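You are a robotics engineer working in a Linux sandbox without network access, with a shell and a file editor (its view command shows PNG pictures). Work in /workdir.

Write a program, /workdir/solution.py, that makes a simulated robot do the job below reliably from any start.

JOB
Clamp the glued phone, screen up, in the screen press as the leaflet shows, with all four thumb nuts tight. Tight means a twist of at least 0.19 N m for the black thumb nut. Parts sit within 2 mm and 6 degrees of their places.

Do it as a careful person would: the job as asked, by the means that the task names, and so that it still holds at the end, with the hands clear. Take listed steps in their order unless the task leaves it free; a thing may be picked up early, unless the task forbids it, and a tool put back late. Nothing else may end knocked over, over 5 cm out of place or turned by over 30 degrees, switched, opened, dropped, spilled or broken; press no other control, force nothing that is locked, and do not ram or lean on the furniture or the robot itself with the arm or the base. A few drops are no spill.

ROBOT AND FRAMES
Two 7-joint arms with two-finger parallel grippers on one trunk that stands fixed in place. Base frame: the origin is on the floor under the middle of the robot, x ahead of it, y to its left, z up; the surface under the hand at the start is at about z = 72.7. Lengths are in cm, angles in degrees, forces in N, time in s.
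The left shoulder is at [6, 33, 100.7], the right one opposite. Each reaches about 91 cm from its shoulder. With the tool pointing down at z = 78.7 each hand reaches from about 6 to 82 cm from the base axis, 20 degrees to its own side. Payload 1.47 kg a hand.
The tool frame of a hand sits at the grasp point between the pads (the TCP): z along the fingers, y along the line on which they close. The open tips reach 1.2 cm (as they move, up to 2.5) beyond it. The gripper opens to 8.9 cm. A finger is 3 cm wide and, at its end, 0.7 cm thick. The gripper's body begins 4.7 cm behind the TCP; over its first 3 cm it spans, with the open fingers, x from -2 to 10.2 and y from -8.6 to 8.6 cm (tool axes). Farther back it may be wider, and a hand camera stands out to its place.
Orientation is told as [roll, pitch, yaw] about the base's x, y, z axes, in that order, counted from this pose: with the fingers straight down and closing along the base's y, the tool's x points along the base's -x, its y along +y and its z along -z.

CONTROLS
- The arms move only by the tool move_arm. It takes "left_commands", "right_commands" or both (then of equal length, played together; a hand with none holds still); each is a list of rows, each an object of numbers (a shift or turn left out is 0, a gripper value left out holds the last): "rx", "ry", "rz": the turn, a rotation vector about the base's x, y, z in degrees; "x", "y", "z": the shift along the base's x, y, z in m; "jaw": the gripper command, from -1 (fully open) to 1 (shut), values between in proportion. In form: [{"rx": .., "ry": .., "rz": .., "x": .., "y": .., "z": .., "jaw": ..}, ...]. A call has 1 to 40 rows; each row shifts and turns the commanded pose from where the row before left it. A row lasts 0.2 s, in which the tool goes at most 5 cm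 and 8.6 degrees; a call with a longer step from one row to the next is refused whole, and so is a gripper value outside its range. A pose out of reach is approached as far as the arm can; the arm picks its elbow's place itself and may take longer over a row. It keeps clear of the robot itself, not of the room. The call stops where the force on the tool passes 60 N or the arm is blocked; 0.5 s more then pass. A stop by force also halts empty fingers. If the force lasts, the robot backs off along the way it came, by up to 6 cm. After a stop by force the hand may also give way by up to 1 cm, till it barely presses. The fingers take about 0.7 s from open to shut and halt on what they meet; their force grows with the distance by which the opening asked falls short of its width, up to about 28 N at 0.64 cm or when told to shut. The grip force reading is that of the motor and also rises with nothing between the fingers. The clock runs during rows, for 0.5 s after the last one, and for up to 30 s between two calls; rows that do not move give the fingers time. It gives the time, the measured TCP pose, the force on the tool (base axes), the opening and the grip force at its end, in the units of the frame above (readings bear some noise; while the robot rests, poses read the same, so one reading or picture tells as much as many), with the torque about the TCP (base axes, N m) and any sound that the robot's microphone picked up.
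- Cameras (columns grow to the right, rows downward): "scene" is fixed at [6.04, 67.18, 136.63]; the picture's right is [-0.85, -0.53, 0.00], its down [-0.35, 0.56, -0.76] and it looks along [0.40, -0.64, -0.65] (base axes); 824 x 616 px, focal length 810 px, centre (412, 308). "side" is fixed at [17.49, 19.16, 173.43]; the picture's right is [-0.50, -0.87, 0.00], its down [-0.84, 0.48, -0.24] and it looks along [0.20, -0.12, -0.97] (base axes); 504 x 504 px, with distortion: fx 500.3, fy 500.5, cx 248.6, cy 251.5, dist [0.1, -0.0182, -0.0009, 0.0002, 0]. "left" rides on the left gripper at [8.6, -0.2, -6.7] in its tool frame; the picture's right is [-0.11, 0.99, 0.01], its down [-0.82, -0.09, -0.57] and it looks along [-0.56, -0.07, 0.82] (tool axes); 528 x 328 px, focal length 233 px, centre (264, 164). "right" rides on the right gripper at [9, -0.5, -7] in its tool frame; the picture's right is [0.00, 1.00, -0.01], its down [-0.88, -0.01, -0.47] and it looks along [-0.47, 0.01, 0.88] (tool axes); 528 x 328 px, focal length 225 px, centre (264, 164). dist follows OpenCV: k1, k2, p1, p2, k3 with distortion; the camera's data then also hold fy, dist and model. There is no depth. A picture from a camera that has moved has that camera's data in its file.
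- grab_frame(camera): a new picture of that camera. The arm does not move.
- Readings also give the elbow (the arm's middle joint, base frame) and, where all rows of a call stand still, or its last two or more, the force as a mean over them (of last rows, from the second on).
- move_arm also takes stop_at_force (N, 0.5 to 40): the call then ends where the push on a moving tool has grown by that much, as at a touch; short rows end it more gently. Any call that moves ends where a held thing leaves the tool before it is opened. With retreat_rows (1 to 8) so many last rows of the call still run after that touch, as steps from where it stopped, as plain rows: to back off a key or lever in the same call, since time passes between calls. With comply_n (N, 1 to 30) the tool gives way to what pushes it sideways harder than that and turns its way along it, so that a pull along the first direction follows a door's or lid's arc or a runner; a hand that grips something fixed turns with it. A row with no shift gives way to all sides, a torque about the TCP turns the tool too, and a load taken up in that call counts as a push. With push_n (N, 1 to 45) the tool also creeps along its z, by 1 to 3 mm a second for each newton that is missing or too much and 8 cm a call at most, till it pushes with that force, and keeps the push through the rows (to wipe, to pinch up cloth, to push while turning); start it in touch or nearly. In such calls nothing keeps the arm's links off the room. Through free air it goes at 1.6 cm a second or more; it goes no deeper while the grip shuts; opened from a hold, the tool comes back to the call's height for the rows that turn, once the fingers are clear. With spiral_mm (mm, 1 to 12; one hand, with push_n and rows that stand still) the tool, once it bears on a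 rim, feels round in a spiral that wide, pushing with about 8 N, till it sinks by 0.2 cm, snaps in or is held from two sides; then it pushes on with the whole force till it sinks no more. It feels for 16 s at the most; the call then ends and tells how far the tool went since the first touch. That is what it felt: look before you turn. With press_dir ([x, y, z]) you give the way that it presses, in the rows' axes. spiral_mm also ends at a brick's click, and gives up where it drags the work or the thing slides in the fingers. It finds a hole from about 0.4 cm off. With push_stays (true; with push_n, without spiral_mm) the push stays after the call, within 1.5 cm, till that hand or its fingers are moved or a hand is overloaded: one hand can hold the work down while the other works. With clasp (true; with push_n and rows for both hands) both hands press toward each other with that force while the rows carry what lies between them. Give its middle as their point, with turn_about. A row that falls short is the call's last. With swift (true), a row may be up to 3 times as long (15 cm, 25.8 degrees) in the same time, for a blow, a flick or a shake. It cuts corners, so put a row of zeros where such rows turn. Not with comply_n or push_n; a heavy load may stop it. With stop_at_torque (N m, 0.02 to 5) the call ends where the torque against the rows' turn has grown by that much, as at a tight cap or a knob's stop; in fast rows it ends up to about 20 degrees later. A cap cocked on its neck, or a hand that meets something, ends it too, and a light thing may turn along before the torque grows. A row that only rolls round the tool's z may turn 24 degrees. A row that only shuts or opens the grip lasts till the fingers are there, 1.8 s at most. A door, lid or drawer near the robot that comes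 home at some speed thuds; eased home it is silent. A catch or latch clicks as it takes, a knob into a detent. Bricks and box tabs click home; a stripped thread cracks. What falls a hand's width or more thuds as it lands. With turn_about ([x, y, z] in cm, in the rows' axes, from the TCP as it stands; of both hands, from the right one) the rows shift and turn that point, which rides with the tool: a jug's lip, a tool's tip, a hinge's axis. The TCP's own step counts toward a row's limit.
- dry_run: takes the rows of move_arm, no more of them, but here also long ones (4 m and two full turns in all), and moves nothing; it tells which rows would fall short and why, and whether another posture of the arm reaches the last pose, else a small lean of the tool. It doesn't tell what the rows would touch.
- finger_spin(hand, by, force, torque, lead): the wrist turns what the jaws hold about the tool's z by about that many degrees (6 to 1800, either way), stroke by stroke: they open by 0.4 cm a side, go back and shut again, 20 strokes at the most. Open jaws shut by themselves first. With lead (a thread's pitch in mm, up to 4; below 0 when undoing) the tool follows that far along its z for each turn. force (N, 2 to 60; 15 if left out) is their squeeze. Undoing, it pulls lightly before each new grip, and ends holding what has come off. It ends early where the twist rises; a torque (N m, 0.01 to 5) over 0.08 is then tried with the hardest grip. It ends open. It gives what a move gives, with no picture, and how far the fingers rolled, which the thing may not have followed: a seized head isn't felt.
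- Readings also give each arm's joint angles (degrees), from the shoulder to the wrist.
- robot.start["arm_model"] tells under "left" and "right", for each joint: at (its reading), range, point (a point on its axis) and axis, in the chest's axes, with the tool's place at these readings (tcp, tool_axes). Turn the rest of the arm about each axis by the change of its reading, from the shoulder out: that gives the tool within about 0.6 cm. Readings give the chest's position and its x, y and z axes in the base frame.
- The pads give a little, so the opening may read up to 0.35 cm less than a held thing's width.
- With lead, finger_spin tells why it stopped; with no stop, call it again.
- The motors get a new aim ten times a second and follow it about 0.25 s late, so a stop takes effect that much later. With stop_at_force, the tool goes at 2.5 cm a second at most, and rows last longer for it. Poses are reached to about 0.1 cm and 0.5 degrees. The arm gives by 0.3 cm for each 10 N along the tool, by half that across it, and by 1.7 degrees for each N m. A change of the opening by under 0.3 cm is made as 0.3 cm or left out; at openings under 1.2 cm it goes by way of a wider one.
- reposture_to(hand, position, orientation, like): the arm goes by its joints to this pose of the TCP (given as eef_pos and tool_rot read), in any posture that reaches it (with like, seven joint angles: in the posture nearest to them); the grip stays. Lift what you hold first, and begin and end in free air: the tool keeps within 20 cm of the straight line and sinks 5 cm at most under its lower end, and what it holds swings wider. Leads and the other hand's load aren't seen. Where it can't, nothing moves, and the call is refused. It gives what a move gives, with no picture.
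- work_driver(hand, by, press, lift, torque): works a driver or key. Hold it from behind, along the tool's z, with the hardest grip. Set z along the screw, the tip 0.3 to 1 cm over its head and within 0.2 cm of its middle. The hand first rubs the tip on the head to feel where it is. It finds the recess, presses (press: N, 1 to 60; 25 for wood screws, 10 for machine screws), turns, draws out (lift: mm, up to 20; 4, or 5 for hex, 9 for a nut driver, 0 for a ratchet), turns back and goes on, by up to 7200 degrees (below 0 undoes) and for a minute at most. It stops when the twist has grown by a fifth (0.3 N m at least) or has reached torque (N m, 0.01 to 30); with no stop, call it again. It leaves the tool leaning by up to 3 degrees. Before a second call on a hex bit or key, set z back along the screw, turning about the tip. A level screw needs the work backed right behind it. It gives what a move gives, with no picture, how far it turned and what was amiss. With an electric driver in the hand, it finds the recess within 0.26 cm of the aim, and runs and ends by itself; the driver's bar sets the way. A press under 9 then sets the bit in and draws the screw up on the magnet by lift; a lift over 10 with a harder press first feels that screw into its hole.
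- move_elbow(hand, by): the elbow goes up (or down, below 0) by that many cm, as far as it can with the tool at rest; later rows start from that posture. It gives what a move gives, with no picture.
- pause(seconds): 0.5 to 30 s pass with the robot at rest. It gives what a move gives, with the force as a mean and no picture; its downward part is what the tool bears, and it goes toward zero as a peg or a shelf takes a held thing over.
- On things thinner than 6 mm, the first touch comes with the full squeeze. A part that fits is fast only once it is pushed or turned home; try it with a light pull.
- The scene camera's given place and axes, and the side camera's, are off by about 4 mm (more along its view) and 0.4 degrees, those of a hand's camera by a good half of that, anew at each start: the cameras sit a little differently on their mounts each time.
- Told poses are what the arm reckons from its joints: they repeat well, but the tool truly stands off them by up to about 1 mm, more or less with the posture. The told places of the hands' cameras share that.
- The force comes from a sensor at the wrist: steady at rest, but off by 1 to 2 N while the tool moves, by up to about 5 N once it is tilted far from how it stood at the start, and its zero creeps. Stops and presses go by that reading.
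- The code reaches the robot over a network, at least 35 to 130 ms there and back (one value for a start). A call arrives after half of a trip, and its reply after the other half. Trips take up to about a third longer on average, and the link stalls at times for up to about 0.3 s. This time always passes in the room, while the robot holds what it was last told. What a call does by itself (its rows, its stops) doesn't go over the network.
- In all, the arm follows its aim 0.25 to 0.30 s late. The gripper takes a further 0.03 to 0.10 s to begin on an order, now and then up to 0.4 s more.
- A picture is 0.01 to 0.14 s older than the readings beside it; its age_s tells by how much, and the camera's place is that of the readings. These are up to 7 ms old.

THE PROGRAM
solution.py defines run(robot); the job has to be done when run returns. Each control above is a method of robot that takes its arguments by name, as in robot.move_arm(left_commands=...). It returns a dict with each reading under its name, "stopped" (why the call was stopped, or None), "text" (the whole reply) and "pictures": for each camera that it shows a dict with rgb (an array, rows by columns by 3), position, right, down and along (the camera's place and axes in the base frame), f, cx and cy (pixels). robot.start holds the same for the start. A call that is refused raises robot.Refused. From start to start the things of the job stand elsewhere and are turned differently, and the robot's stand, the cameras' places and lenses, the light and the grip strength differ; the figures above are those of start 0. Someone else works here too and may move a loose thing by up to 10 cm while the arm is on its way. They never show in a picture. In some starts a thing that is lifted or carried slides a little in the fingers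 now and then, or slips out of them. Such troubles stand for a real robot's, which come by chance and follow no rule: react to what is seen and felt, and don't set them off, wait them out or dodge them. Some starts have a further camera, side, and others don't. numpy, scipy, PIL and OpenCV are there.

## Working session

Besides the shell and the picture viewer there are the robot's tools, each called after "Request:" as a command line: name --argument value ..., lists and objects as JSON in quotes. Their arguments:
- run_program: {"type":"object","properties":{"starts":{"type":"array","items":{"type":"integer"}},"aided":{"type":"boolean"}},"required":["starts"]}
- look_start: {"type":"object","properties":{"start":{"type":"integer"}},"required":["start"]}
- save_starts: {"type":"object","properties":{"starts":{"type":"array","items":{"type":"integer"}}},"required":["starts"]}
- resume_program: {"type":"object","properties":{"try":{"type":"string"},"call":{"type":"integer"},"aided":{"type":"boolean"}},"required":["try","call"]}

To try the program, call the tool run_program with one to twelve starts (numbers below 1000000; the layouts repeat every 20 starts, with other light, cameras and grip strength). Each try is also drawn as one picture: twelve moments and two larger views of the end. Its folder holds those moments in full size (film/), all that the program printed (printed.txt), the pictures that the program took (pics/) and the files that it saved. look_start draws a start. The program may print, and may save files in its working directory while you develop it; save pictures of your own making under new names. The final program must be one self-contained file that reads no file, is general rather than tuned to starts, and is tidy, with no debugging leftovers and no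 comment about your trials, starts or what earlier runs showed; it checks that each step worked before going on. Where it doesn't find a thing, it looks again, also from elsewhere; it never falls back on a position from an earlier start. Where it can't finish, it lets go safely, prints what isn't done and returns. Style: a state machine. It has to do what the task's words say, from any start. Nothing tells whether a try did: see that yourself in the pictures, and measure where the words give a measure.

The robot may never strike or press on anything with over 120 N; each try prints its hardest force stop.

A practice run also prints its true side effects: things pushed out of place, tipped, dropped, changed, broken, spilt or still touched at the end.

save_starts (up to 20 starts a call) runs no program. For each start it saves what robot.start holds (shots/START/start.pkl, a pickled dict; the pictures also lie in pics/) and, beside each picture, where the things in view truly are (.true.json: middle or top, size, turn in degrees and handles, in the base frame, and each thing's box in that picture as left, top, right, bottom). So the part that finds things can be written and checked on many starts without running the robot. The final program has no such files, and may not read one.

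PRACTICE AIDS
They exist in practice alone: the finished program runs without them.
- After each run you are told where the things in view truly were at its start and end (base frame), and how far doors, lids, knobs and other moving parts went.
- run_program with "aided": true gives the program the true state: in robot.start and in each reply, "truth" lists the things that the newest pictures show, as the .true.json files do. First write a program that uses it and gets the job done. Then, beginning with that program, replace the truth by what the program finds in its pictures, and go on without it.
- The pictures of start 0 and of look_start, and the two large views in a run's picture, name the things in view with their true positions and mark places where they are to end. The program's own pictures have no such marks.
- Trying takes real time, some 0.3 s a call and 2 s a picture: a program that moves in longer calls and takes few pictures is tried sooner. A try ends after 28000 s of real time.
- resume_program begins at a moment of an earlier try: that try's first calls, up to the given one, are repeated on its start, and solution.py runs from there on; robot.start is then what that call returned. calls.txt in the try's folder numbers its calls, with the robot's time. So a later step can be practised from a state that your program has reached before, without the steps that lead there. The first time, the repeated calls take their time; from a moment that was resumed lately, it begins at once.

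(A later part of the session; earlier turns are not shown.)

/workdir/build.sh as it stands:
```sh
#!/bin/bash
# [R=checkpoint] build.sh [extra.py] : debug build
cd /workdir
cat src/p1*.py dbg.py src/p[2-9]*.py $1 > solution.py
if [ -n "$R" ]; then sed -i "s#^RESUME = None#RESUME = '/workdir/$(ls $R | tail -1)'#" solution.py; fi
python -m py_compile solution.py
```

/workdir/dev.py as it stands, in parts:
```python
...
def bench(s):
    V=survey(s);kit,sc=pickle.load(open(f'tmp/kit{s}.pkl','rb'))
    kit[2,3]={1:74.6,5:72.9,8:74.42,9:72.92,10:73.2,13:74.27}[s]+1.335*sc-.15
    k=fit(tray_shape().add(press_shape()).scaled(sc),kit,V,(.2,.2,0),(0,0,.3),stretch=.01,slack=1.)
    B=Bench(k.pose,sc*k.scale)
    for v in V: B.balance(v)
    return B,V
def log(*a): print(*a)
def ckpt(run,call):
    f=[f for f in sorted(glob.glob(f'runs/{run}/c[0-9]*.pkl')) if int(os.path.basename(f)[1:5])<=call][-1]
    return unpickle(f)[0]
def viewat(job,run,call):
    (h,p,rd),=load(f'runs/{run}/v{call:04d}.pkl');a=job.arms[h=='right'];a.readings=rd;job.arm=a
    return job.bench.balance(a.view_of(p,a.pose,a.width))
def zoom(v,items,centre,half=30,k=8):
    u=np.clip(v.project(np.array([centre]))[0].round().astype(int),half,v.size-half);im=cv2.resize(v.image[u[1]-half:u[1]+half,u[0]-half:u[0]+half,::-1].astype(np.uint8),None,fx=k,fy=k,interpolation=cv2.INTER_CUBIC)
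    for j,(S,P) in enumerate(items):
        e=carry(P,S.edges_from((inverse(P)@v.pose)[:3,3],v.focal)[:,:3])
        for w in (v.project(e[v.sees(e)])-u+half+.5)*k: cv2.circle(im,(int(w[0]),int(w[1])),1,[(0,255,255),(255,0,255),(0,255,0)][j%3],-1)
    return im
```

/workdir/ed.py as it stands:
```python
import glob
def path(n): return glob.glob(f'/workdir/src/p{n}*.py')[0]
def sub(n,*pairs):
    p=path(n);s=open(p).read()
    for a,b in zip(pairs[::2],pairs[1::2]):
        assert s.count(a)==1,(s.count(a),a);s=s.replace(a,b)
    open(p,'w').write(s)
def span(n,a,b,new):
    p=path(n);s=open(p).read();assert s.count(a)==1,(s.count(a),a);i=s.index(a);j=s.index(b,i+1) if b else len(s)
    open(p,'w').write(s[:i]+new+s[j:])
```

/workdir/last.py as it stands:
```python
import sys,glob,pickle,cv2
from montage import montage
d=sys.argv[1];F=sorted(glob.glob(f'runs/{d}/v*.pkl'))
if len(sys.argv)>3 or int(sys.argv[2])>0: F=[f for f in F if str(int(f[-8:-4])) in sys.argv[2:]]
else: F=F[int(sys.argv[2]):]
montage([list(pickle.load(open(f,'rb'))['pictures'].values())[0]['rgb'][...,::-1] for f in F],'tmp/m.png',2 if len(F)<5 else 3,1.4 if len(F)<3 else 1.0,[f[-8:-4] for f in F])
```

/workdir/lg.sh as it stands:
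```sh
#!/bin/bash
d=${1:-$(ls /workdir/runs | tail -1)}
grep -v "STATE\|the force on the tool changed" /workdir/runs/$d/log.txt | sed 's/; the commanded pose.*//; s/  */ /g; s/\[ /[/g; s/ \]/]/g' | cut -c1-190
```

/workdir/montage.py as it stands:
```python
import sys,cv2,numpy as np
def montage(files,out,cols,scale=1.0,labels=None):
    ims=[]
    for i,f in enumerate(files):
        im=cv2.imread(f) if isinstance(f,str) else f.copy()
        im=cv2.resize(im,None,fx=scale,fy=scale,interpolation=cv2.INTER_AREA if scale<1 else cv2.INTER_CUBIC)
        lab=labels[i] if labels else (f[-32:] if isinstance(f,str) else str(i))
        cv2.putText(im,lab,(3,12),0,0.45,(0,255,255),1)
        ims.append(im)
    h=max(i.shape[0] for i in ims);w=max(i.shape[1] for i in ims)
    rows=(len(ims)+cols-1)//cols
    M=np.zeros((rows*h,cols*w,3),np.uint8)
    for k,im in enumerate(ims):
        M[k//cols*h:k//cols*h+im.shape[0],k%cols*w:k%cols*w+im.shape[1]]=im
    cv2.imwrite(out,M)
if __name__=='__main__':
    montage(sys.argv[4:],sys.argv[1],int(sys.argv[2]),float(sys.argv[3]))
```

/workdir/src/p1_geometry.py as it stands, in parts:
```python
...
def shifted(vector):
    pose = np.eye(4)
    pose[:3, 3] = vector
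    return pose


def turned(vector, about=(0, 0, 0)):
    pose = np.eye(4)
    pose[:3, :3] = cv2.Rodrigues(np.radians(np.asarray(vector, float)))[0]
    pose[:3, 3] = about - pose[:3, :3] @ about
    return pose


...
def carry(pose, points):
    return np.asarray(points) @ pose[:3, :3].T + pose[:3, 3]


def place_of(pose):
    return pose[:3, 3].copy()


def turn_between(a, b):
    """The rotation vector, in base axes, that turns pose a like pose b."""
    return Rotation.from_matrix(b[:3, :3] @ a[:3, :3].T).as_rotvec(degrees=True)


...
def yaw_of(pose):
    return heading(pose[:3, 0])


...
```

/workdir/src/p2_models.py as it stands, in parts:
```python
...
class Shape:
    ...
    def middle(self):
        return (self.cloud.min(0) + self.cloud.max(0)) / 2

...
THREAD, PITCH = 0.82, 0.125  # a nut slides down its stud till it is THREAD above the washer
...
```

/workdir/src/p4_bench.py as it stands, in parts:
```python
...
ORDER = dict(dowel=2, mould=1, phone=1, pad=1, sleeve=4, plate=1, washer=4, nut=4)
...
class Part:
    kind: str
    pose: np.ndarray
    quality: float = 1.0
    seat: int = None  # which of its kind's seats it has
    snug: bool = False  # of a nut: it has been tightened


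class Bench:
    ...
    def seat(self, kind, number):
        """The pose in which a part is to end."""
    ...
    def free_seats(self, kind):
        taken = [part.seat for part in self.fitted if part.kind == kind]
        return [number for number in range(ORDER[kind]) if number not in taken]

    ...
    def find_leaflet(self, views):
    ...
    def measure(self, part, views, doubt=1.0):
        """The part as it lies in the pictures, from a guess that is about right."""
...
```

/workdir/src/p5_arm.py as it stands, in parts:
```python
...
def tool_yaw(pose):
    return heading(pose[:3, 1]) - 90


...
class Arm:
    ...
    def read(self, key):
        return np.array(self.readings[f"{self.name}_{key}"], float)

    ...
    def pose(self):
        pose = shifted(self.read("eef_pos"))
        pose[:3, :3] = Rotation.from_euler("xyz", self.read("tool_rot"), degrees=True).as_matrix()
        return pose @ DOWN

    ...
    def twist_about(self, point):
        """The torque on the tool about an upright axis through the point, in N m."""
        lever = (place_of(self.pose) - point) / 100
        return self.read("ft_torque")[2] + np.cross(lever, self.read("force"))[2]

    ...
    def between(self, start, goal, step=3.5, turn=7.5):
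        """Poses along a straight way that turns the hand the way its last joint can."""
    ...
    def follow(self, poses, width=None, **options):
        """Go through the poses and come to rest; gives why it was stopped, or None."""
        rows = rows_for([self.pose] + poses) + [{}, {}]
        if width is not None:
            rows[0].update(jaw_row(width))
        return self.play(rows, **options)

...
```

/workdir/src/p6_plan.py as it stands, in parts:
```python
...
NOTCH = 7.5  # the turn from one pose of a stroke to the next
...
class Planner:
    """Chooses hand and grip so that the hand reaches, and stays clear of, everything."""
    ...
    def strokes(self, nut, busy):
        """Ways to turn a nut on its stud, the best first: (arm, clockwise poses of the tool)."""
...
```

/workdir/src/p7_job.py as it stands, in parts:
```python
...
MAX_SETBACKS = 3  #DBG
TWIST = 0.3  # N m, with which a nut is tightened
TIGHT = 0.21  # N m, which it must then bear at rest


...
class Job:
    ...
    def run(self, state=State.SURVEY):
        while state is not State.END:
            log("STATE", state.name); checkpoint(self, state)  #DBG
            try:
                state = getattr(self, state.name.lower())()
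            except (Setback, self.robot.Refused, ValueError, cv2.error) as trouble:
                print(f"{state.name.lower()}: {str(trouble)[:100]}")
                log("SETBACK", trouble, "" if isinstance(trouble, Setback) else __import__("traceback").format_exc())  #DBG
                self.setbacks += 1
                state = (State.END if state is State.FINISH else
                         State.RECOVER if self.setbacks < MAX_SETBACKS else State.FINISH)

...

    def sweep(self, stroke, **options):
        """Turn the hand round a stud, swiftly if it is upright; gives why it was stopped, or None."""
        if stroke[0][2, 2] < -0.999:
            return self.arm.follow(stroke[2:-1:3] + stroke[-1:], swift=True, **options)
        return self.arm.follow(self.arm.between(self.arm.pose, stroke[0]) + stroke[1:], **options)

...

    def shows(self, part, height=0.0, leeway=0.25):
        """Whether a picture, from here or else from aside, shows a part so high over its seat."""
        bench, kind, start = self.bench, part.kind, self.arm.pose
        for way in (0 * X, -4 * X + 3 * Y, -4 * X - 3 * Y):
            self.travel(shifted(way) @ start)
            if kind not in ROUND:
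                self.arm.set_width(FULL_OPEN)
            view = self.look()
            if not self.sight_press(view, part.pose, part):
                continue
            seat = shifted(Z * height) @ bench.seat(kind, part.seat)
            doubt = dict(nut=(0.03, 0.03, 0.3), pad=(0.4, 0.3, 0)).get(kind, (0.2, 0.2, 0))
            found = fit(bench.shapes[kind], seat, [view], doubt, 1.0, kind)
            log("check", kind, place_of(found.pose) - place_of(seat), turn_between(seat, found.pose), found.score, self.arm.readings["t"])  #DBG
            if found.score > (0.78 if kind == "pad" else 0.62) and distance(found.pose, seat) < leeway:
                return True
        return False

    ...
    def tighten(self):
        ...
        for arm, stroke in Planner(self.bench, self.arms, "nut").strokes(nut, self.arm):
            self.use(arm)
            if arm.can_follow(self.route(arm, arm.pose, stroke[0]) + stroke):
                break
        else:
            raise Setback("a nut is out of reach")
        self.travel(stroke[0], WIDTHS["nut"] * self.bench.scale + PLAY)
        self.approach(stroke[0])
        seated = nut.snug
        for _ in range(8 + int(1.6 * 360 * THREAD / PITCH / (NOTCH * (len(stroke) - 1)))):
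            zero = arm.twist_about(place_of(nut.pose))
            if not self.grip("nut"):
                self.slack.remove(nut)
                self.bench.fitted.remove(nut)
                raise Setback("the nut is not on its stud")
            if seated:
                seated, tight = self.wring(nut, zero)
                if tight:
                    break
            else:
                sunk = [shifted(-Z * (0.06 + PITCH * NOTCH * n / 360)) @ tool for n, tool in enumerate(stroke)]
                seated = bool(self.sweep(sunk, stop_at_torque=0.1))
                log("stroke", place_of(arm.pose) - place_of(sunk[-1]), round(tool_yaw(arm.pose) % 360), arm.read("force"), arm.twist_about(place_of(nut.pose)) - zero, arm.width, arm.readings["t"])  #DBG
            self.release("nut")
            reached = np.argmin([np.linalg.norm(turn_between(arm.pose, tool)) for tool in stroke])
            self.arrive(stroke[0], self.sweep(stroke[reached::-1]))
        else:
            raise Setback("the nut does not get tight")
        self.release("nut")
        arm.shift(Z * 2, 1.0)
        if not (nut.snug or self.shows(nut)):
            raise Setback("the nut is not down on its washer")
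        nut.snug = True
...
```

```bash
cd /workdir && python - <<'EOF'
from ed import *
span(7,'    def sweep(','    def shows(','''    def sweep(self, stroke, swift=True, **options):
        """Turn the hand round a stud, swiftly only if it is upright; gives why it was stopped."""
        if swift and stroke[0][2, 2] < -0.999:
            return self.arm.follow(stroke[3:-1:3] + stroke[-1:], swift=True, **options)
        return self.arm.follow(self.arm.between(self.arm.pose, stroke[0]) + stroke[1:], **options)

    def wring(self, nut, zero):
        """Turn the gripped nut bit by bit, up to the full twist; gives the twist that it bears."""
        arm, axis, start = self.arm, place_of(nut.pose), self.arm.pose
        twist = 0.0
        for _ in range(20):
            arm.follow([turned(-Z * np.clip(25 * (TWIST - twist), 1.5, 5), axis) @ arm.pose])
            twist = arm.twist_about(axis) - zero
            log("wring", turn_between(start, arm.pose)[2], twist, arm.read("force"), [l for l in arm.readings["text"].split("\\n") if "sound" in l or "crack" in l])  #DBG
            if twist >= TWIST or turn_between(arm.pose, start)[2] > 40:
                break
        return twist

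''')
span(7,'            if seated:\n','                log("stroke"','''            if seated:
                twist = self.wring(nut, zero)
                if twist >= TWIST:
                    break
                seated = twist > SEATED
            else:
                sunk = [shifted(-Z * (0.06 + PITCH * NOTCH * n / 360)) @ tool for n, tool in enumerate(stroke)]
                nut.run += advance
                seated = bool(self.sweep(sunk, nut.run < 0.96 * THREAD, stop_at_torque=SEATED))
''')
sub(7,'''        seated = nut.snug
        for _ in range(8 + int(1.6 * 360 * THREAD / PITCH / (NOTCH * (len(stroke) - 1)))):
''','''        seated, advance = nut.snug, PITCH * NOTCH * (len(stroke) - 1) / 360
        for _ in range(6 + int(1.6 * THREAD / advance)):
''','''TWIST = 0.3  # N m, with which a nut is tightened
TIGHT = 0.21  # N m, which it must then bear at rest
''','''SEATED, TWIST = 0.09, 0.27  # N m: a nut has met its washer; it is tight, with some to spare
''')
sub(4,'''    snug: bool = False  # of a nut: it has been tightened
''','''    run: float = 0.0  # of a nut: how far it has been turned down its thread
    snug: bool = False  # and whether it has been tightened
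''')
EOF
cat > t12.py <<'EOF'
from dev import *
import dev
dev.log=lambda *a:None
class R_: start={}
A=[Arm(R_,h) for h in('left','right')]
for s in map(int,sys.argv[1:]):
    B,V=bench(s);B.find_leaflet(V[::4]);print('==',s,place_of(B.kit),yaw_of(B.kit))
    for k in ORDER:
        for n in B.free_seats(k): B.fitted.append(Part(k,B.seat(k,n),seat=n))
    for nut in B.fitted[-4:]:
        t=time.time();W=Planner(B,A,'nut').strokes(nut,A[1])
        print(nut.seat,[(a.name,round(np.degrees(np.arcsin(r[0][2,0]))),round(tool_yaw(r[0])%360),(len(r)-1)*7.5) for a,r in W[:3]],round(time.time()-t,1))
EOF
python t12.py 1 5 9; ./build.sh
```

```text
== 1 [69.4  -5.53 75.83] -4.482074878921196
0 [('right', 30, 258, 105.0), ('right', 20, 243, 75.0), ('left', 30, 198, 90.0)] 0.1
1 [('right', 0, 3, 322.5), ('right', 10, 3, 322.5), ('right', 20, 341, 277.5)] 0.2
2 [('right', 20, 266, 135.0), ('right', 30, 266, 135.0), ('right', 10, 251, 105.0)] 0.1
3 [('right', 0, 11, 322.5), ('left', 0, 311, 322.5), ('right', 10, 333, 247.5)] 0.2
== 5 [ 60.43 -16.34  74.06] -13.07083305890451
0 [('right', 0, 2, 322.5), ('right', 10, 354, 315.0), ('right', 20, 317, 240.0)] 0.1
1 [('right', 0, 354, 322.5), ('right', 10, 354, 315.0), ('right', 20, 354, 135.0)] 0.2
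2 [('right', 0, 354, 322.5), ('right', 10, 347, 315.0), ('right', 20, 347, 315.0)] 0.1
3 [('right', 0, 9, 330.0), ('left', 0, 302, 322.5), ('right', 10, 2, 315.0)] 0.2
== 9 [52.16 -2.97 74.05] 10.246663103134473
0 [('right', 0, 18, 322.5), ('left', 0, 310, 322.5), ('right', 10, 18, 322.5)] 0.2
1 [('right', 0, 10, 322.5), ('left', 0, 295, 322.5), ('right', 10, 10, 315.0)] 0.2
2 [('right', 0, 10, 322.5), ('left', 0, 303, 322.5), ('right', 10, 10, 322.5)] 0.2
3 [('right', 0, 25, 330.0), ('left', 0, 303, 322.5), ('right', 10, 18, 315.0)] 0.2
```

```bash
cd /workdir && sed -i 's/log("STATE", state.name);/log("STATE", state.name, self.arm.readings.get("t"), time.strftime("%H:%M:%S"));/' src/p7_job.py && ./build.sh && python -m pyflakes solution.py 2>/dev/null | head
```

```text
(no output)
```

Request:
run_program --starts '[1,13,8,17]'

```text
start 1: the program ran to its end; ended at 405 s after 161 calls; force stops 0; side effects: none; picture: runs/031_start1/film.png
truly, at the start (base frame, cm): brass dowel middle [52.6, -2.2, 75.9], turned 177.0 degrees; brass dowel middle [81.5, -1.7, 75.9], turned 37.0 degrees; blue mould middle [71.9, 8.3, 75.8], turned 93.0 degrees; glued phone middle [71.6, 17.1, 75.8], turned 82.0 degrees; foam pad middle [73.0, 25.0, 75.7], turned -95.0 degrees; clear pressure plate middle [71.8, -22.7, 76.9], turned -20.0 degrees; red stop sleeve middle [52.3, 17.2, 74.7], turned 146.0 degrees; white washer middle [60.6, -15.5, 75.6], turned 77.0 degrees; red stop sleeve middle [53.3, 21.1, 74.7], turned 20.0 degrees; white washer middle [60.1, -21.7, 75.6], turned -103.0 degrees; red stop sleeve middle [62.9, 16.2, 75.5], turned 178.0 degrees; white washer middle [59.6, -27.8, 75.6], turned -82.0 degrees; red stop sleeve middle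 [56.5, 29.2, 75.5], turned 133.0 degrees; white washer middle [59.2, -34.0, 75.6], turned 71.0 degrees; black thumb nut middle [56.3, -41.0, 74.5], turned 91.0 degrees; black thumb nut middle [52.0, -13.6, 75.3], turned -36.0 degrees
truly, at the end (base frame, cm): brass dowel middle [62.4, -5.0, 76.4], turned 147.0 degrees; brass dowel middle [76.7, -6.1, 76.4], turned 72.0 degrees; blue mould middle [71.9, 8.3, 75.8], turned 93.0 degrees; glued phone middle [71.6, 17.1, 75.8], turned 82.0 degrees; foam pad middle [73.0, 25.0, 75.7], turned -95.0 degrees; clear pressure plate middle [71.8, -22.7, 76.9], turned -20.0 degrees; red stop sleeve middle [52.3, 17.2, 74.7], turned 146.0 degrees; white washer middle [60.7, -15.5, 75.6], turned 77.0 degrees; red stop sleeve middle [53.3, 21.1, 74.7], turned 20.0 degrees; white washer middle [60.1, -21.7, 75.6], turned -103.0 degrees; red stop sleeve middle [62.9, 16.2, 75.5], turned 178.0 degrees; white washer middle [59.7, -27.8, 75.6], turned -82.0 degrees; red stop sleeve middle [56.5, 29.2, 75.5], turned 133.0 degrees; white washer middle [59.2, -33.9, 75.6], turned 71.0 degrees; black thumb nut middle [56.3, -41.0, 74.5], turned 91.0 degrees; black thumb nut middle [52.0, -13.6, 75.3], turned -36.0 degrees
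press_home: the fingertips met nothing
choose: no dowel is to be seen
choose: no dowel is to be seen
choose: no dowel is within reach
Not done: 1 x dowel to fit, 1 x mould to fit, 1 x phone to fit, 1 x pad to fit, 4 x sleeve to fit, 1 x plate to fit, 4 x washer to fit, 4 x nut to fit.

start 13: the program ran to its end; ended at 504 s after 200 calls; force stops 0; side effects: none; picture: runs/031_start13/film.png
truly, at the start (base frame, cm): brass dowel middle [38.6, -8.7, 75.6], turned -147.0 degrees; brass dowel middle [34.6, -41.7, 74.8], turned 166.0 degrees; blue mould middle [52.7, 3.6, 75.4], turned 77.0 degrees; glued phone middle [53.6, 12.9, 75.4], turned -113.0 degrees; foam pad middle [56.0, 22.5, 75.3], turned -98.0 degrees; clear pressure plate middle [49.4, -35.0, 76.1], turned 110.0 degrees; red stop sleeve middle [65.4, -7.2, 74.3], turned 75.0 degrees; white washer middle [41.5, -17.1, 75.2], turned -117.0 degrees; red stop sleeve middle [43.5, 23.4, 75.2], turned 73.0 degrees; white washer middle [40.7, -23.1, 75.2], turned 60.0 degrees; red stop sleeve middle [39.4, 16.2, 75.2], turned -155.0 degrees; white washer middle [39.9, -29.1, 75.2], turned 83.0 degrees; red stop sleeve middle [34.6, 9.4, 74.4], turned 126.0 degrees; white washer middle [38.9, -35.2, 75.2], turned -107.0 degrees; black thumb nut middle [51.2, -17.6, 75.0], turned 115.0 degrees; black thumb nut middle [29.8, -35.1, 75.0], turned -99.0 degrees
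truly, at the end (base frame, cm): brass dowel middle [57.8, -8.6, 76.1], turned -113.0 degrees; brass dowel middle [43.8, -6.6, 76.3], turned -116.0 degrees; blue mould middle [52.7, 3.6, 75.4], turned 77.0 degrees; glued phone middle [53.6, 12.9, 75.4], turned -113.0 degrees; foam pad middle [56.0, 22.5, 75.3], turned -98.0 degrees; clear pressure plate middle [49.4, -35.0, 76.1], turned 110.0 degrees; red stop sleeve middle [65.4, -7.2, 74.3], turned 75.0 degrees; white washer middle [41.5, -17.1, 75.2], turned -117.0 degrees; red stop sleeve middle [43.5, 23.4, 75.2], turned 73.0 degrees; white washer middle [40.7, -23.0, 75.2], turned 60.0 degrees; red stop sleeve middle [39.4, 16.2, 75.2], turned -155.0 degrees; white washer middle [39.9, -29.1, 75.2], turned 83.0 degrees; red stop sleeve middle [34.6, 9.4, 74.4], turned 126.0 degrees; white washer middle [38.9, -35.2, 75.2], turned -107.0 degrees; black thumb nut middle [51.2, -17.6, 75.0], turned 115.0 degrees; black thumb nut middle [29.8, -35.1, 75.0], turned -99.0 degrees
press_home: the fingertips met nothing
press_home: the fingertips met nothing
choose: no dowel is within reach
choose: no dowel is within reach
Not done: 1 x dowel to fit, 1 x mould to fit, 1 x phone to fit, 1 x pad to fit, 4 x sleeve to fit, 1 x plate to fit, 4 x washer to fit, 4 x nut to fit.

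start 8: the program ran to its end; ended at 287 s after 129 calls; force stops 0; side effects: none; picture: runs/031_start8/film.png
truly, at the start (base frame, cm): brass dowel middle [37.1, 14.5, 75.7], turned 151.0 degrees; brass dowel middle [33.4, -51.5, 74.1], turned -180.0 degrees; blue mould middle [52.3, -6.2, 75.6], turned 69.0 degrees; glued phone middle [54.0, 1.8, 75.6], turned 74.0 degrees; foam pad middle [53.8, 10.8, 75.5], turned -95.0 degrees; clear pressure plate middle [53.6, -41.5, 76.4], turned 143.0 degrees; red stop sleeve middle [35.3, 18.6, 74.6], turned 69.0 degrees; white washer middle [41.9, -27.8, 75.4], turned 83.0 degrees; red stop sleeve middle [57.4, 17.1, 74.6], turned -140.0 degrees; white washer middle [41.4, -33.6, 75.4], turned 88.0 degrees; red stop sleeve middle [43.4, 7.3, 75.4], turned 73.0 degrees; white washer middle [40.9, -39.4, 75.4], turned -92.0 degrees; red stop sleeve middle [33.7, 5.9, 74.6], turned 123.0 degrees; white washer middle [40.4, -45.2, 75.4], turned 67.0 degrees; black thumb nut middle [36.4, -31.8, 75.3], turned 130.0 degrees; black thumb nut middle [29.1, -46.8, 74.4], turned 112.0 degrees
truly, at the end (base frame, cm): brass dowel middle [43.6, -17.7, 76.2], turned 121.0 degrees; brass dowel middle [33.4, -51.5, 74.1], turned -180.0 degrees; blue mould middle [52.3, -6.2, 75.6], turned 69.0 degrees; glued phone middle [54.0, 1.8, 75.6], turned 74.0 degrees; foam pad middle [53.8, 10.8, 75.5], turned -95.0 degrees; clear pressure plate middle [53.6, -41.5, 76.4], turned 143.0 degrees; red stop sleeve middle [35.3, 18.6, 74.6], turned 69.0 degrees; white washer middle [41.9, -27.8, 75.4], turned 83.0 degrees; red stop sleeve middle [57.4, 17.1, 74.6], turned -140.0 degrees; white washer middle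 [41.4, -33.6, 75.4], turned 88.0 degrees; red stop sleeve middle [43.4, 7.3, 75.4], turned 73.0 degrees; white washer middle [40.9, -39.4, 75.4], turned -92.0 degrees; red stop sleeve middle [33.7, 5.9, 74.6], turned 123.0 degrees; white washer middle [40.4, -45.2, 75.4], turned 67.0 degrees; black thumb nut middle [36.4, -31.8, 75.3], turned 130.0 degrees; black thumb nut middle [29.1, -46.8, 74.4], turned 112.0 degrees
pick: the dowel is not where it was seen
pick: the dowel is not where it was seen
pick: the dowel is not where it was seen
Not done: 1 x dowel to fit, 1 x mould to fit, 1 x phone to fit, 1 x pad to fit, 4 x sleeve to fit, 1 x plate to fit, 4 x washer to fit, 4 x nut to fit.

start 17: the program ran to its end; ended at 405 s after 162 calls; force stops 1, the hardest at 60 N; side effects: none; picture: runs/031_start17/film.png
truly, at the start (base frame, cm): brass dowel middle [37.8, -19.6, 75.5], turned 146.0 degrees; brass dowel middle [50.4, 18.5, 75.5], turned 29.0 degrees; blue mould middle [59.4, 10.2, 75.4], turned 87.0 degrees; glued phone middle [59.2, 18.1, 75.4], turned -97.0 degrees; foam pad middle [59.9, 28.4, 75.3], turned -96.0 degrees; clear pressure plate middle [58.7, -17.7, 76.5], turned 83.0 degrees; red stop sleeve middle [41.7, 1.4, 75.1], turned 6.0 degrees; white washer middle [46.5, -12.2, 75.2], turned -78.0 degrees; red stop sleeve middle [39.3, 4.6, 75.1], turned -108.0 degrees; white washer middle [45.8, -18.4, 75.2], turned -118.0 degrees; red stop sleeve middle [48.9, 12.5, 75.1], turned -146.0 degrees; white washer middle [45.1, -24.5, 75.2], turned -92.0 degrees; red stop sleeve middle [48.8, 24.0, 75.1], turned -109.0 degrees; white washer middle [44.5, -30.7, 75.2], turned 92.0 degrees; black thumb nut middle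 [39.3, 20.5, 74.2], turned -33.0 degrees; black thumb nut middle [41.9, -34.3, 74.9], turned 141.0 degrees
truly, at the end (base frame, cm): brass dowel middle [48.4, -1.6, 76.0], turned 178.0 degrees; brass dowel middle [62.7, -3.1, 76.5], turned -18.0 degrees; blue mould middle [59.4, 10.2, 75.4], turned 87.0 degrees; glued phone middle [59.2, 18.1, 75.4], turned -97.0 degrees; foam pad middle [59.9, 28.4, 75.3], turned -96.0 degrees; clear pressure plate middle [58.7, -17.7, 76.5], turned 83.0 degrees; red stop sleeve middle [41.7, 1.4, 75.1], turned 6.0 degrees; white washer middle [46.5, -12.2, 75.2], turned -78.0 degrees; red stop sleeve middle [39.3, 4.6, 75.1], turned -108.0 degrees; white washer middle [45.8, -18.4, 75.2], turned -118.0 degrees; red stop sleeve middle [48.9, 12.5, 75.1], turned -146.0 degrees; white washer middle [45.1, -24.5, 75.2], turned -92.0 degrees; red stop sleeve middle [48.9, 24.0, 75.1], turned -109.0 degrees; white washer middle [44.5, -30.7, 75.2], turned 92.0 degrees; black thumb nut middle [39.3, 20.5, 74.2], turned -33.0 degrees; black thumb nut middle [41.9, -34.3, 74.9], turned 141.0 degrees
press_home: the fingertips met nothing
choose: no dowel is within reach
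choose: no dowel is within reach
Not done: 1 x dowel to fit, 1 x mould to fit, 1 x phone to fit, 1 x pad to fit, 4 x sleeve to fit, 1 x plate to fit, 4 x washer to fit, 4 x nut to fit.
```

```bash
cd /workdir; cat > sm.sh <<'EOF'
#!/bin/bash
# summary of the last (or given) batch
n=${1:-$(ls /workdir/runs | tail -1 | cut -c1-3)}
for d in /workdir/runs/${n}_*; do echo "== $(basename $d) $(grep STATE $d/log.txt | sed -n '1p;$p' | tr '\n' ' ')"; grep "SETBACK\|SLID\|dry" $d/log.txt | cut -c1-150; done
EOF
chmod +x sm.sh; ./sm.sh
```

```text
== 031_start1 [0] STATE SURVEY 0.0 21:13:15 [158] STATE FINISH 369.2 21:27:35 
[71] SETBACK the fingertips met nothing 
[120] SETBACK no dowel is to be seen 
[139] SETBACK no dowel is to be seen 
[158] SETBACK no dowel is within reach 
== 031_start13 [0] STATE SURVEY 0.0 21:13:17 [197] STATE FINISH 468.9 21:32:28 
[77] SETBACK the fingertips met nothing 
[108] SLID
[159] SETBACK the fingertips met nothing 
[178] SETBACK no dowel is within reach 
[197] SETBACK no dowel is within reach 
== 031_start17 [0] STATE SURVEY 0.0 21:13:15 [159] STATE FINISH 368.5 21:30:01 
[106] SLID
[121] SETBACK the fingertips met nothing 
[140] SETBACK no dowel is within reach 
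[159] SETBACK no dowel is within reach 
== 031_start8 [0] STATE SURVEY 0.0 21:13:22 [126] STATE FINISH 278.5 21:20:37 
[76] SETBACK the dowel is not where it was seen 
[101] SETBACK the dowel is not where it was seen 
[126] SETBACK the dowel is not where it was seen 
```

```bash
cd /workdir && ./lg.sh 031_start1 | grep -v "stock [^d]\|mount" | sed -n '1,34p' | cut -c1-150; echo; ./lg.sh 031_start17 | grep -v "stock\|mount\|again\|seen" | sed -n '2,40p'| cut -c1-150
```

```text
[22] bench [69.62 -5.69 75.92] -4.766 1.026
[27] touch right [-0.03 -0.03 -0.04] -160.0 0.0
[33] bench [69.61 -5.54 75.88] -4.59 1.023 0.965
[50] again 0.148 0.874 0
[50] stock dowel [52.76 -2.2 75.85] t0 q0.88 [81.71 -1.78 75.85] t0 q0.87
[51] MOVE dowel left 0.295 relays 0 [52.76 -2.2 75.85] yaw/lean [145. 0. 115. 0.] seat 1
[53] seen [-0.07 -0.11 0.] 0.0 [0.92 0.8] [-0. 0. 0.] 0.834
[55] seen [-0.02 0.01 0.] 0.0 [0.93 0.78] [-0. 0. 0.] 0.884
[57] down [0.04 0.01 0.05]
[58] grip 0.032 28.1 [-0.1 -0.1 0.]
[61] held [-0.02 -0.06 0.01] [0.1 -0.13 0.] 0.851 [-0.24 -0.02 0.2] [0.07 -0.61 0.02] 0.839
[61] press [-0.03 -0.15 0.] [-0.02 0.13 -0.38] 0.883 1055
[64] held [0.01 -0.08 0.02] [0.17 0.04 0.] 0.832 [-0.35 -0.05 0.28] [0.17 -1.03 0.09] 0.813
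[64] press [-0. 0. 0.] [-0.13 0.02 0.1] 0.755 979
[67] entry [-0.04 0.03 0.28] [0.14 0.18 0.] depth 0.911 [0. -0.6 0.] 146.6
[71] SETBACK the fingertips met nothing 
[90] again 0.173 0.857 0
[90] stock dowel [81.73 -1.8 75.85] t0 q0.87
[91] MOVE dowel right 4.101 relays 0 [81.73 -1.8 75.85] yaw/lean [205. 30. 235. 30.] seat 0
[93] seen [-0.13 0.12 0.] 0.0 [0.96 0.77] [0. 0. 0.] 0.857
[95] seen [0.01 0.01 0.] 0.0 [0.97 0.73] [0. 0. 0.] 0.939
[97] down [0.03 -0. 0.01]
[98] grip 0.002 28.1 [-0.2 0.4 0.1]
[101] held [-0.01 0.03 -0.01] [-0. -0.05 -0.02] 0.968 [-0.12 0.02 0.11] [-0. 0.31 -0.05] 0.978
[101] press [0. 0.22 0.] [0.03 0.03 0.26] 0.982 675
[104] held [0.01 -0.03 0.01] [0.13 0. 0.09] 0.98 [-0.01 -0.04 0.04] [0.18 -0.02 0.24] 0.981
[104] press [-0.02 0.02 0.] [0.06 0.04 0.03] 0.983 737
[107] entry [0.03 0.02 0.78] [-0.05 -0.07 0.] depth 0.911 [-1.8 -0.5 2.8] 249.6
[109] spiral [0.25 0.27 0.21] [1.27 -0.8 -0.9] depth 0.911 [0.2 7.2 4.2] 266.9
[115] touch right [0.03 -0.05 0.3] -160.0 20.0
[116] stop: stopped in row 25 (right hand): the arm was blocked
[120] touch right [-0. -0.03 0.03] -160.0 20.0
[120] SETBACK no dowel is to be seen 
[139] again 0.548 0.554 0

[26] touch left [0.03 -0.01 -0.] -220.0 0.0
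[32] bench [55.71 -2.42 75.43] -6.092 1.029 0.938
[50] MOVE dowel right 0.018 relays 0 [37.96 -19.7 75.4] yaw/lean [204. 0. 234. 0.] seat 1
[56] down [-0.06 0.02 -0.01]
[57] grip 0.018 28.0 [0.1 0.2 0.1]
[60] held [-0.01 0.02 -0.01] [0.12 0.03 0.] 0.965 [-0.11 0.01 0.12] [0.13 2.26 -0.01] 0.957
[60] press [-0.07 0.11 0.] [-0.38 -0.15 0.43] 0.913 1054
[63] held [-0.02 0.04 -0.02] [-0.08 0.03 0.] 0.905 [-0.07 0.04 0.06] [-0.14 1.83 -0.] 0.913
[63] press [-0.06 -0.02 0.] [-0.48 0. 0.01] 0.835 642
[68] entry [0.01 0.02 0.82] [0.44 -0.08 -0.] depth 0.916 [0. -0.4 3.] 146.5
[70] spiral [0.09 0.11 0.57] [-0.54 0.27 0.3] depth 0.916 [0.4 0.3 0.3] 154.1
[76] touch right [0.05 -0.02 0.62] -140.0 0.0
[77] stop: stopped in row 24 (right hand): the force on the tool passed its limit at 60 N (the readings are from after the stop)
[81] touch right [0. 0.02 0.09] -140.0 0.0
[86] touch right [0.02 0.09 0.09] -140.0 0.0
[91] touch right [0.01 -0.02 0.08] -140.0 0.0
[93] MOVE dowel left 0.068 relays 0 [50.57 18.46 75.4] yaw/lean [159. 0. 114. 0.] seat 0
[99] down [0.02 -0. -0.04]
[100] grip 0.018 27.8 [-0.3 -0.1 0.2]
[103] held [-0.02 0.03 -0.02] [0.08 0.02 -0.] 0.925 [-0.11 0.02 0.1] [0.12 1.96 -0.04] 0.896
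[103] press [-0.06 -0.15 0.] [-0. -0.23 -0.36] 0.877 984
[106] held [-0.04 -0.05 -0.03] [-0.02 -0.01 0.] 0.826 [-0.09 -0.05 0.02] [-0.09 0.07 0.06] 0.911
[106] SLID
[106] press [0.13 -0.03 0.] [0.26 0.07 -0.34] 0.773 882
[115] entry [0.04 0.05 0.76] [-0.14 0.15 -0.] depth 0.916 [-1.2 1.8 3.2] 254.5
[117] spiral [-0.03 0.06 0.51] [-1.86 -2.38 0.02] depth 0.916 [-0.5 0.5 1.1] 266.1
[121] SETBACK the fingertips met nothing 
[140] SETBACK no dowel is within reach 
[159] SETBACK no dowel is within reach 
```

```bash
cd /workdir && ./lg.sh 031_start8 | grep -v "stock [^d]\|mount\|again" | sed -n '3,4p;15,26p' | cut -c1-150; echo; ./lg.sh 031_start13 | grep -v "stock [^d]\|mount\|again\|seen\|press \[" | sed -n '3,34p'| cut -c1-140; python last.py 031_start8 76 101 126
```

```text
[33] bench [50.43 -18.26 75.63] -4.963 0.971 0.954
[50] stock dowel [37.22 14.6 75.6] t0 q0.92 [33.57 -51.55 73.96] t90 q0.72
[73] touch right [0.12 0.04 0.01] -160.0 0.0
[74] MOVE dowel right 18.799 relays 1 [33.57 -51.55 73.96] yaw/lean [89. -28. 265. 62.] seat None
[76] seen [-0.22 -0.01 0.] 90.0 [0.64 0.72] [0. -0. 0.] 0.41
[76] SETBACK the dowel is not where it was seen 
[95] stock dowel [33.54 -51.62 73.96] t90 q0.74
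[97] MOVE dowel right 18.588 relays 1 [33.54 -51.62 73.96] yaw/lean [87. -28. 265. 62.] seat None
[99] seen [-0.19 0.05 0.] 90.0 [0.82 0.79] [-0. -0. 0.] 0.561
[101] seen [0.03 0.02 0.] 90.0 [0.64 0.83] [0.03 0.01 0.] 0.268
[101] SETBACK the dowel is not where it was seen 
[120] stock dowel [33.59 -51.56 73.96] t90 q0.75
[122] MOVE dowel right 18.834 relays 1 [33.59 -51.56 73.96] yaw/lean [89. -28. 265. 62.] seat None
[124] seen [-0.26 -0.04 0.] 90.0 [0.73 0.76] [0. 0. 0.] 0.602

[32] bench [50.87 -7.71 75.53] -7.853 1.014 0.979
[49] stock dowel [38.67 -8.78 75.5] t0 q0.94 [34.68 -41.75 74.74] t0 q0.71
[50] MOVE dowel right 0.069 relays 0 [38.67 -8.78 75.5] yaw/lean [187. 0. 232. 0.] seat 1
[56] down [0.04 0.01 -0.02]
[57] grip 0.04 28.2 [0.1 0.2 0.]
[60] held [-0.02 -0.01 0.01] [-0.08 -0.14 0.] 0.922 [-0.22 -0. 0.26] [-0.06 1.28 0.01] 0.927
[63] held [0.01 0. 0.01] [-0.18 0.07 0.] 0.839 [0.16 0.02 -0.15] [-0.4 -0.47 0.] 0.907
[71] entry [-0.02 0.04 0.79] [-0.44 0.09 0.] depth 0.902 [-0.3 -0.2 3.1] 150.1
[73] spiral [-0.05 0.1 0.38] [-0.71 0.55 0.2] depth 0.902 [-0.2 0. 1.2] 161.9
[77] SETBACK the fingertips met nothing 
[96] stock dowel [34.57 -41.88 74.74] t0 q0.85 [43.94 -6.65 76.85] t0 q0.68
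[98] MOVE dowel right 0.062 relays 0 [43.94 -6.65 76.85] yaw/lean [232. 0. 232. 0.] seat 0
[104] down [-0.11 -0.03 0.05]
[105] grip 0.04 28.0 [0.2 -0.3 -0.1]
[108] held [-0.03 0.06 -0.04] [-0.04 0.04 0.01] 0.763 [-0.27 0.05 0.26] [-0.18 -3.52 -0.04] 0.851
[108] SLID
[111] held [0.03 -0.02 0.01] [-0.05 0.1 -0.] 0.96 [0.05 -0.02 0.01] [0.16 0.71 0.02] 0.85
[117] entry [0.04 0.12 1.07] [0.27 0.06 -0.01] depth 0.902 [1.3 1.3 3.6] 273.5
[119] spiral [0.2 0.23 0.45] [-0.54 1.31 -0.08] depth 0.902 [0.4 1. 1.1] 287.5
[125] touch right [-0.03 -0.03 0.2] -160.0 0.0
[130] touch right [0.01 0.03 0.03] -160.0 0.0
[131] MOVE dowel right 0.273 relays 0 [34.57 -41.88 74.74] yaw/lean [157. 0. 232. 0.] seat 1
[137] down [-0.02 -0. 0.06]
[138] grip 0.01 27.7 [-0.1 0.4 0.2]
[141] held [-0.01 0.01 0.01] [-0. -0.11 0.] 0.962 [-0.17 0.01 0.22] [-0.02 1.02 -0.01] 0.972
[144] held [0.01 0.02 -0.] [-0.07 0.04 0.] 0.921 [0.05 0.02 -0.04] [-0.11 -0.01 -0.] 0.884
[153] entry [0.03 0.02 0.84] [-0.04 0.28 -0.] depth 0.902 [-1.5 1.1 2.9] 354.9
[155] spiral [0.02 0.09 0.21] [-1.51 0.66 -0.09] depth 0.902 [0.2 0.4 -0.1] 368.3
[159] SETBACK the fingertips met nothing 
[178] stock dowel [43.97 -6.64 76.85] t0 q0.61
[178] SETBACK no dowel is within reach 
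[197] stock dowel [43.93 -6.67 76.85] t0 q0.61
```

View /workdir/tmp/m.png

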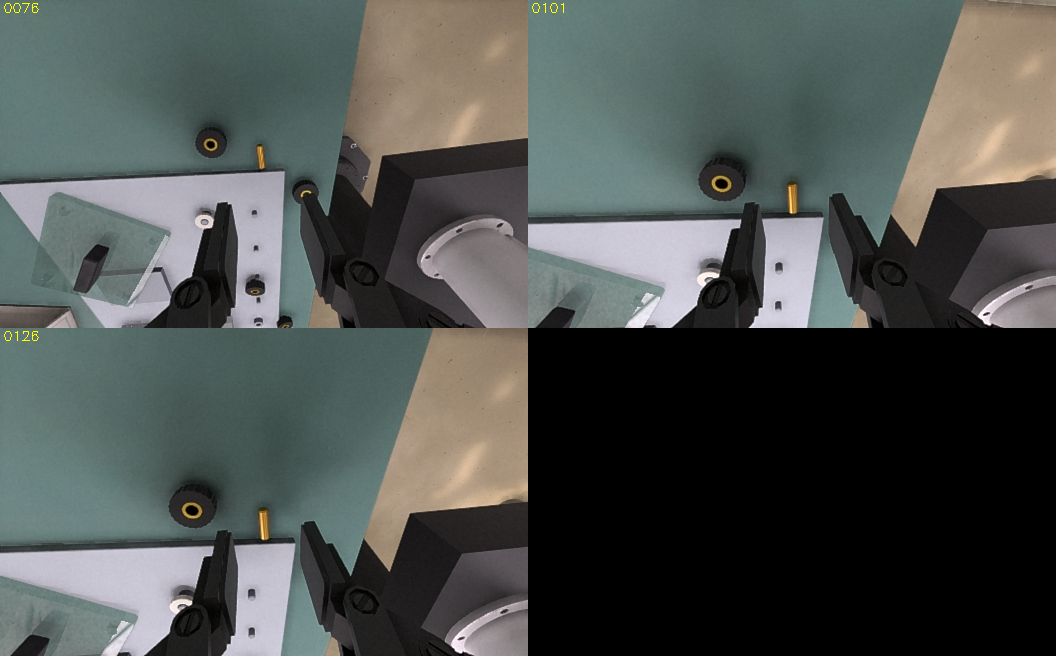

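```bash
cd /workdir && cat > t13.py <<'EOF'
from dev import *
I=[]
for c in (76,101,126):
    job=ckpt('031_start8',c-2 if c>76 else 75);B=job.bench;v=viewat(job,'031_start8',c)
    p=B.measure(job.move.part,[v],2.0);print(B.middle(p),p.detail)
    I.append(zoom(v,[(B.shapes['dowel'],p.pose)],B.middle(p),24,8))
for r,c in (('031_start13',108),('031_start17',106),('031_start1',64)):
    job=ckpt(r,c-1);B=job.bench;v=viewat(job,r,c);P=job.arm.pose@job.held
    I.append(zoom(v,[(B.shapes['dowel'],P)],carry(P,Z*1.3),24,8))
montage(I,'tmp/m.png',3,1.0)
EOF
python t13.py
```

```text
[ 33.35 -51.57  73.96] (np.float64(0.6411901210201308), np.float64(0.7210300398239055))
[ 33.48 -51.55  73.96] (np.float64(0.6411249671476407), np.float64(0.7989690701057498))
[ 33.44 -51.57  73.96] (np.float64(0.3544072457485948), np.float64(0.9059139760593711))
```

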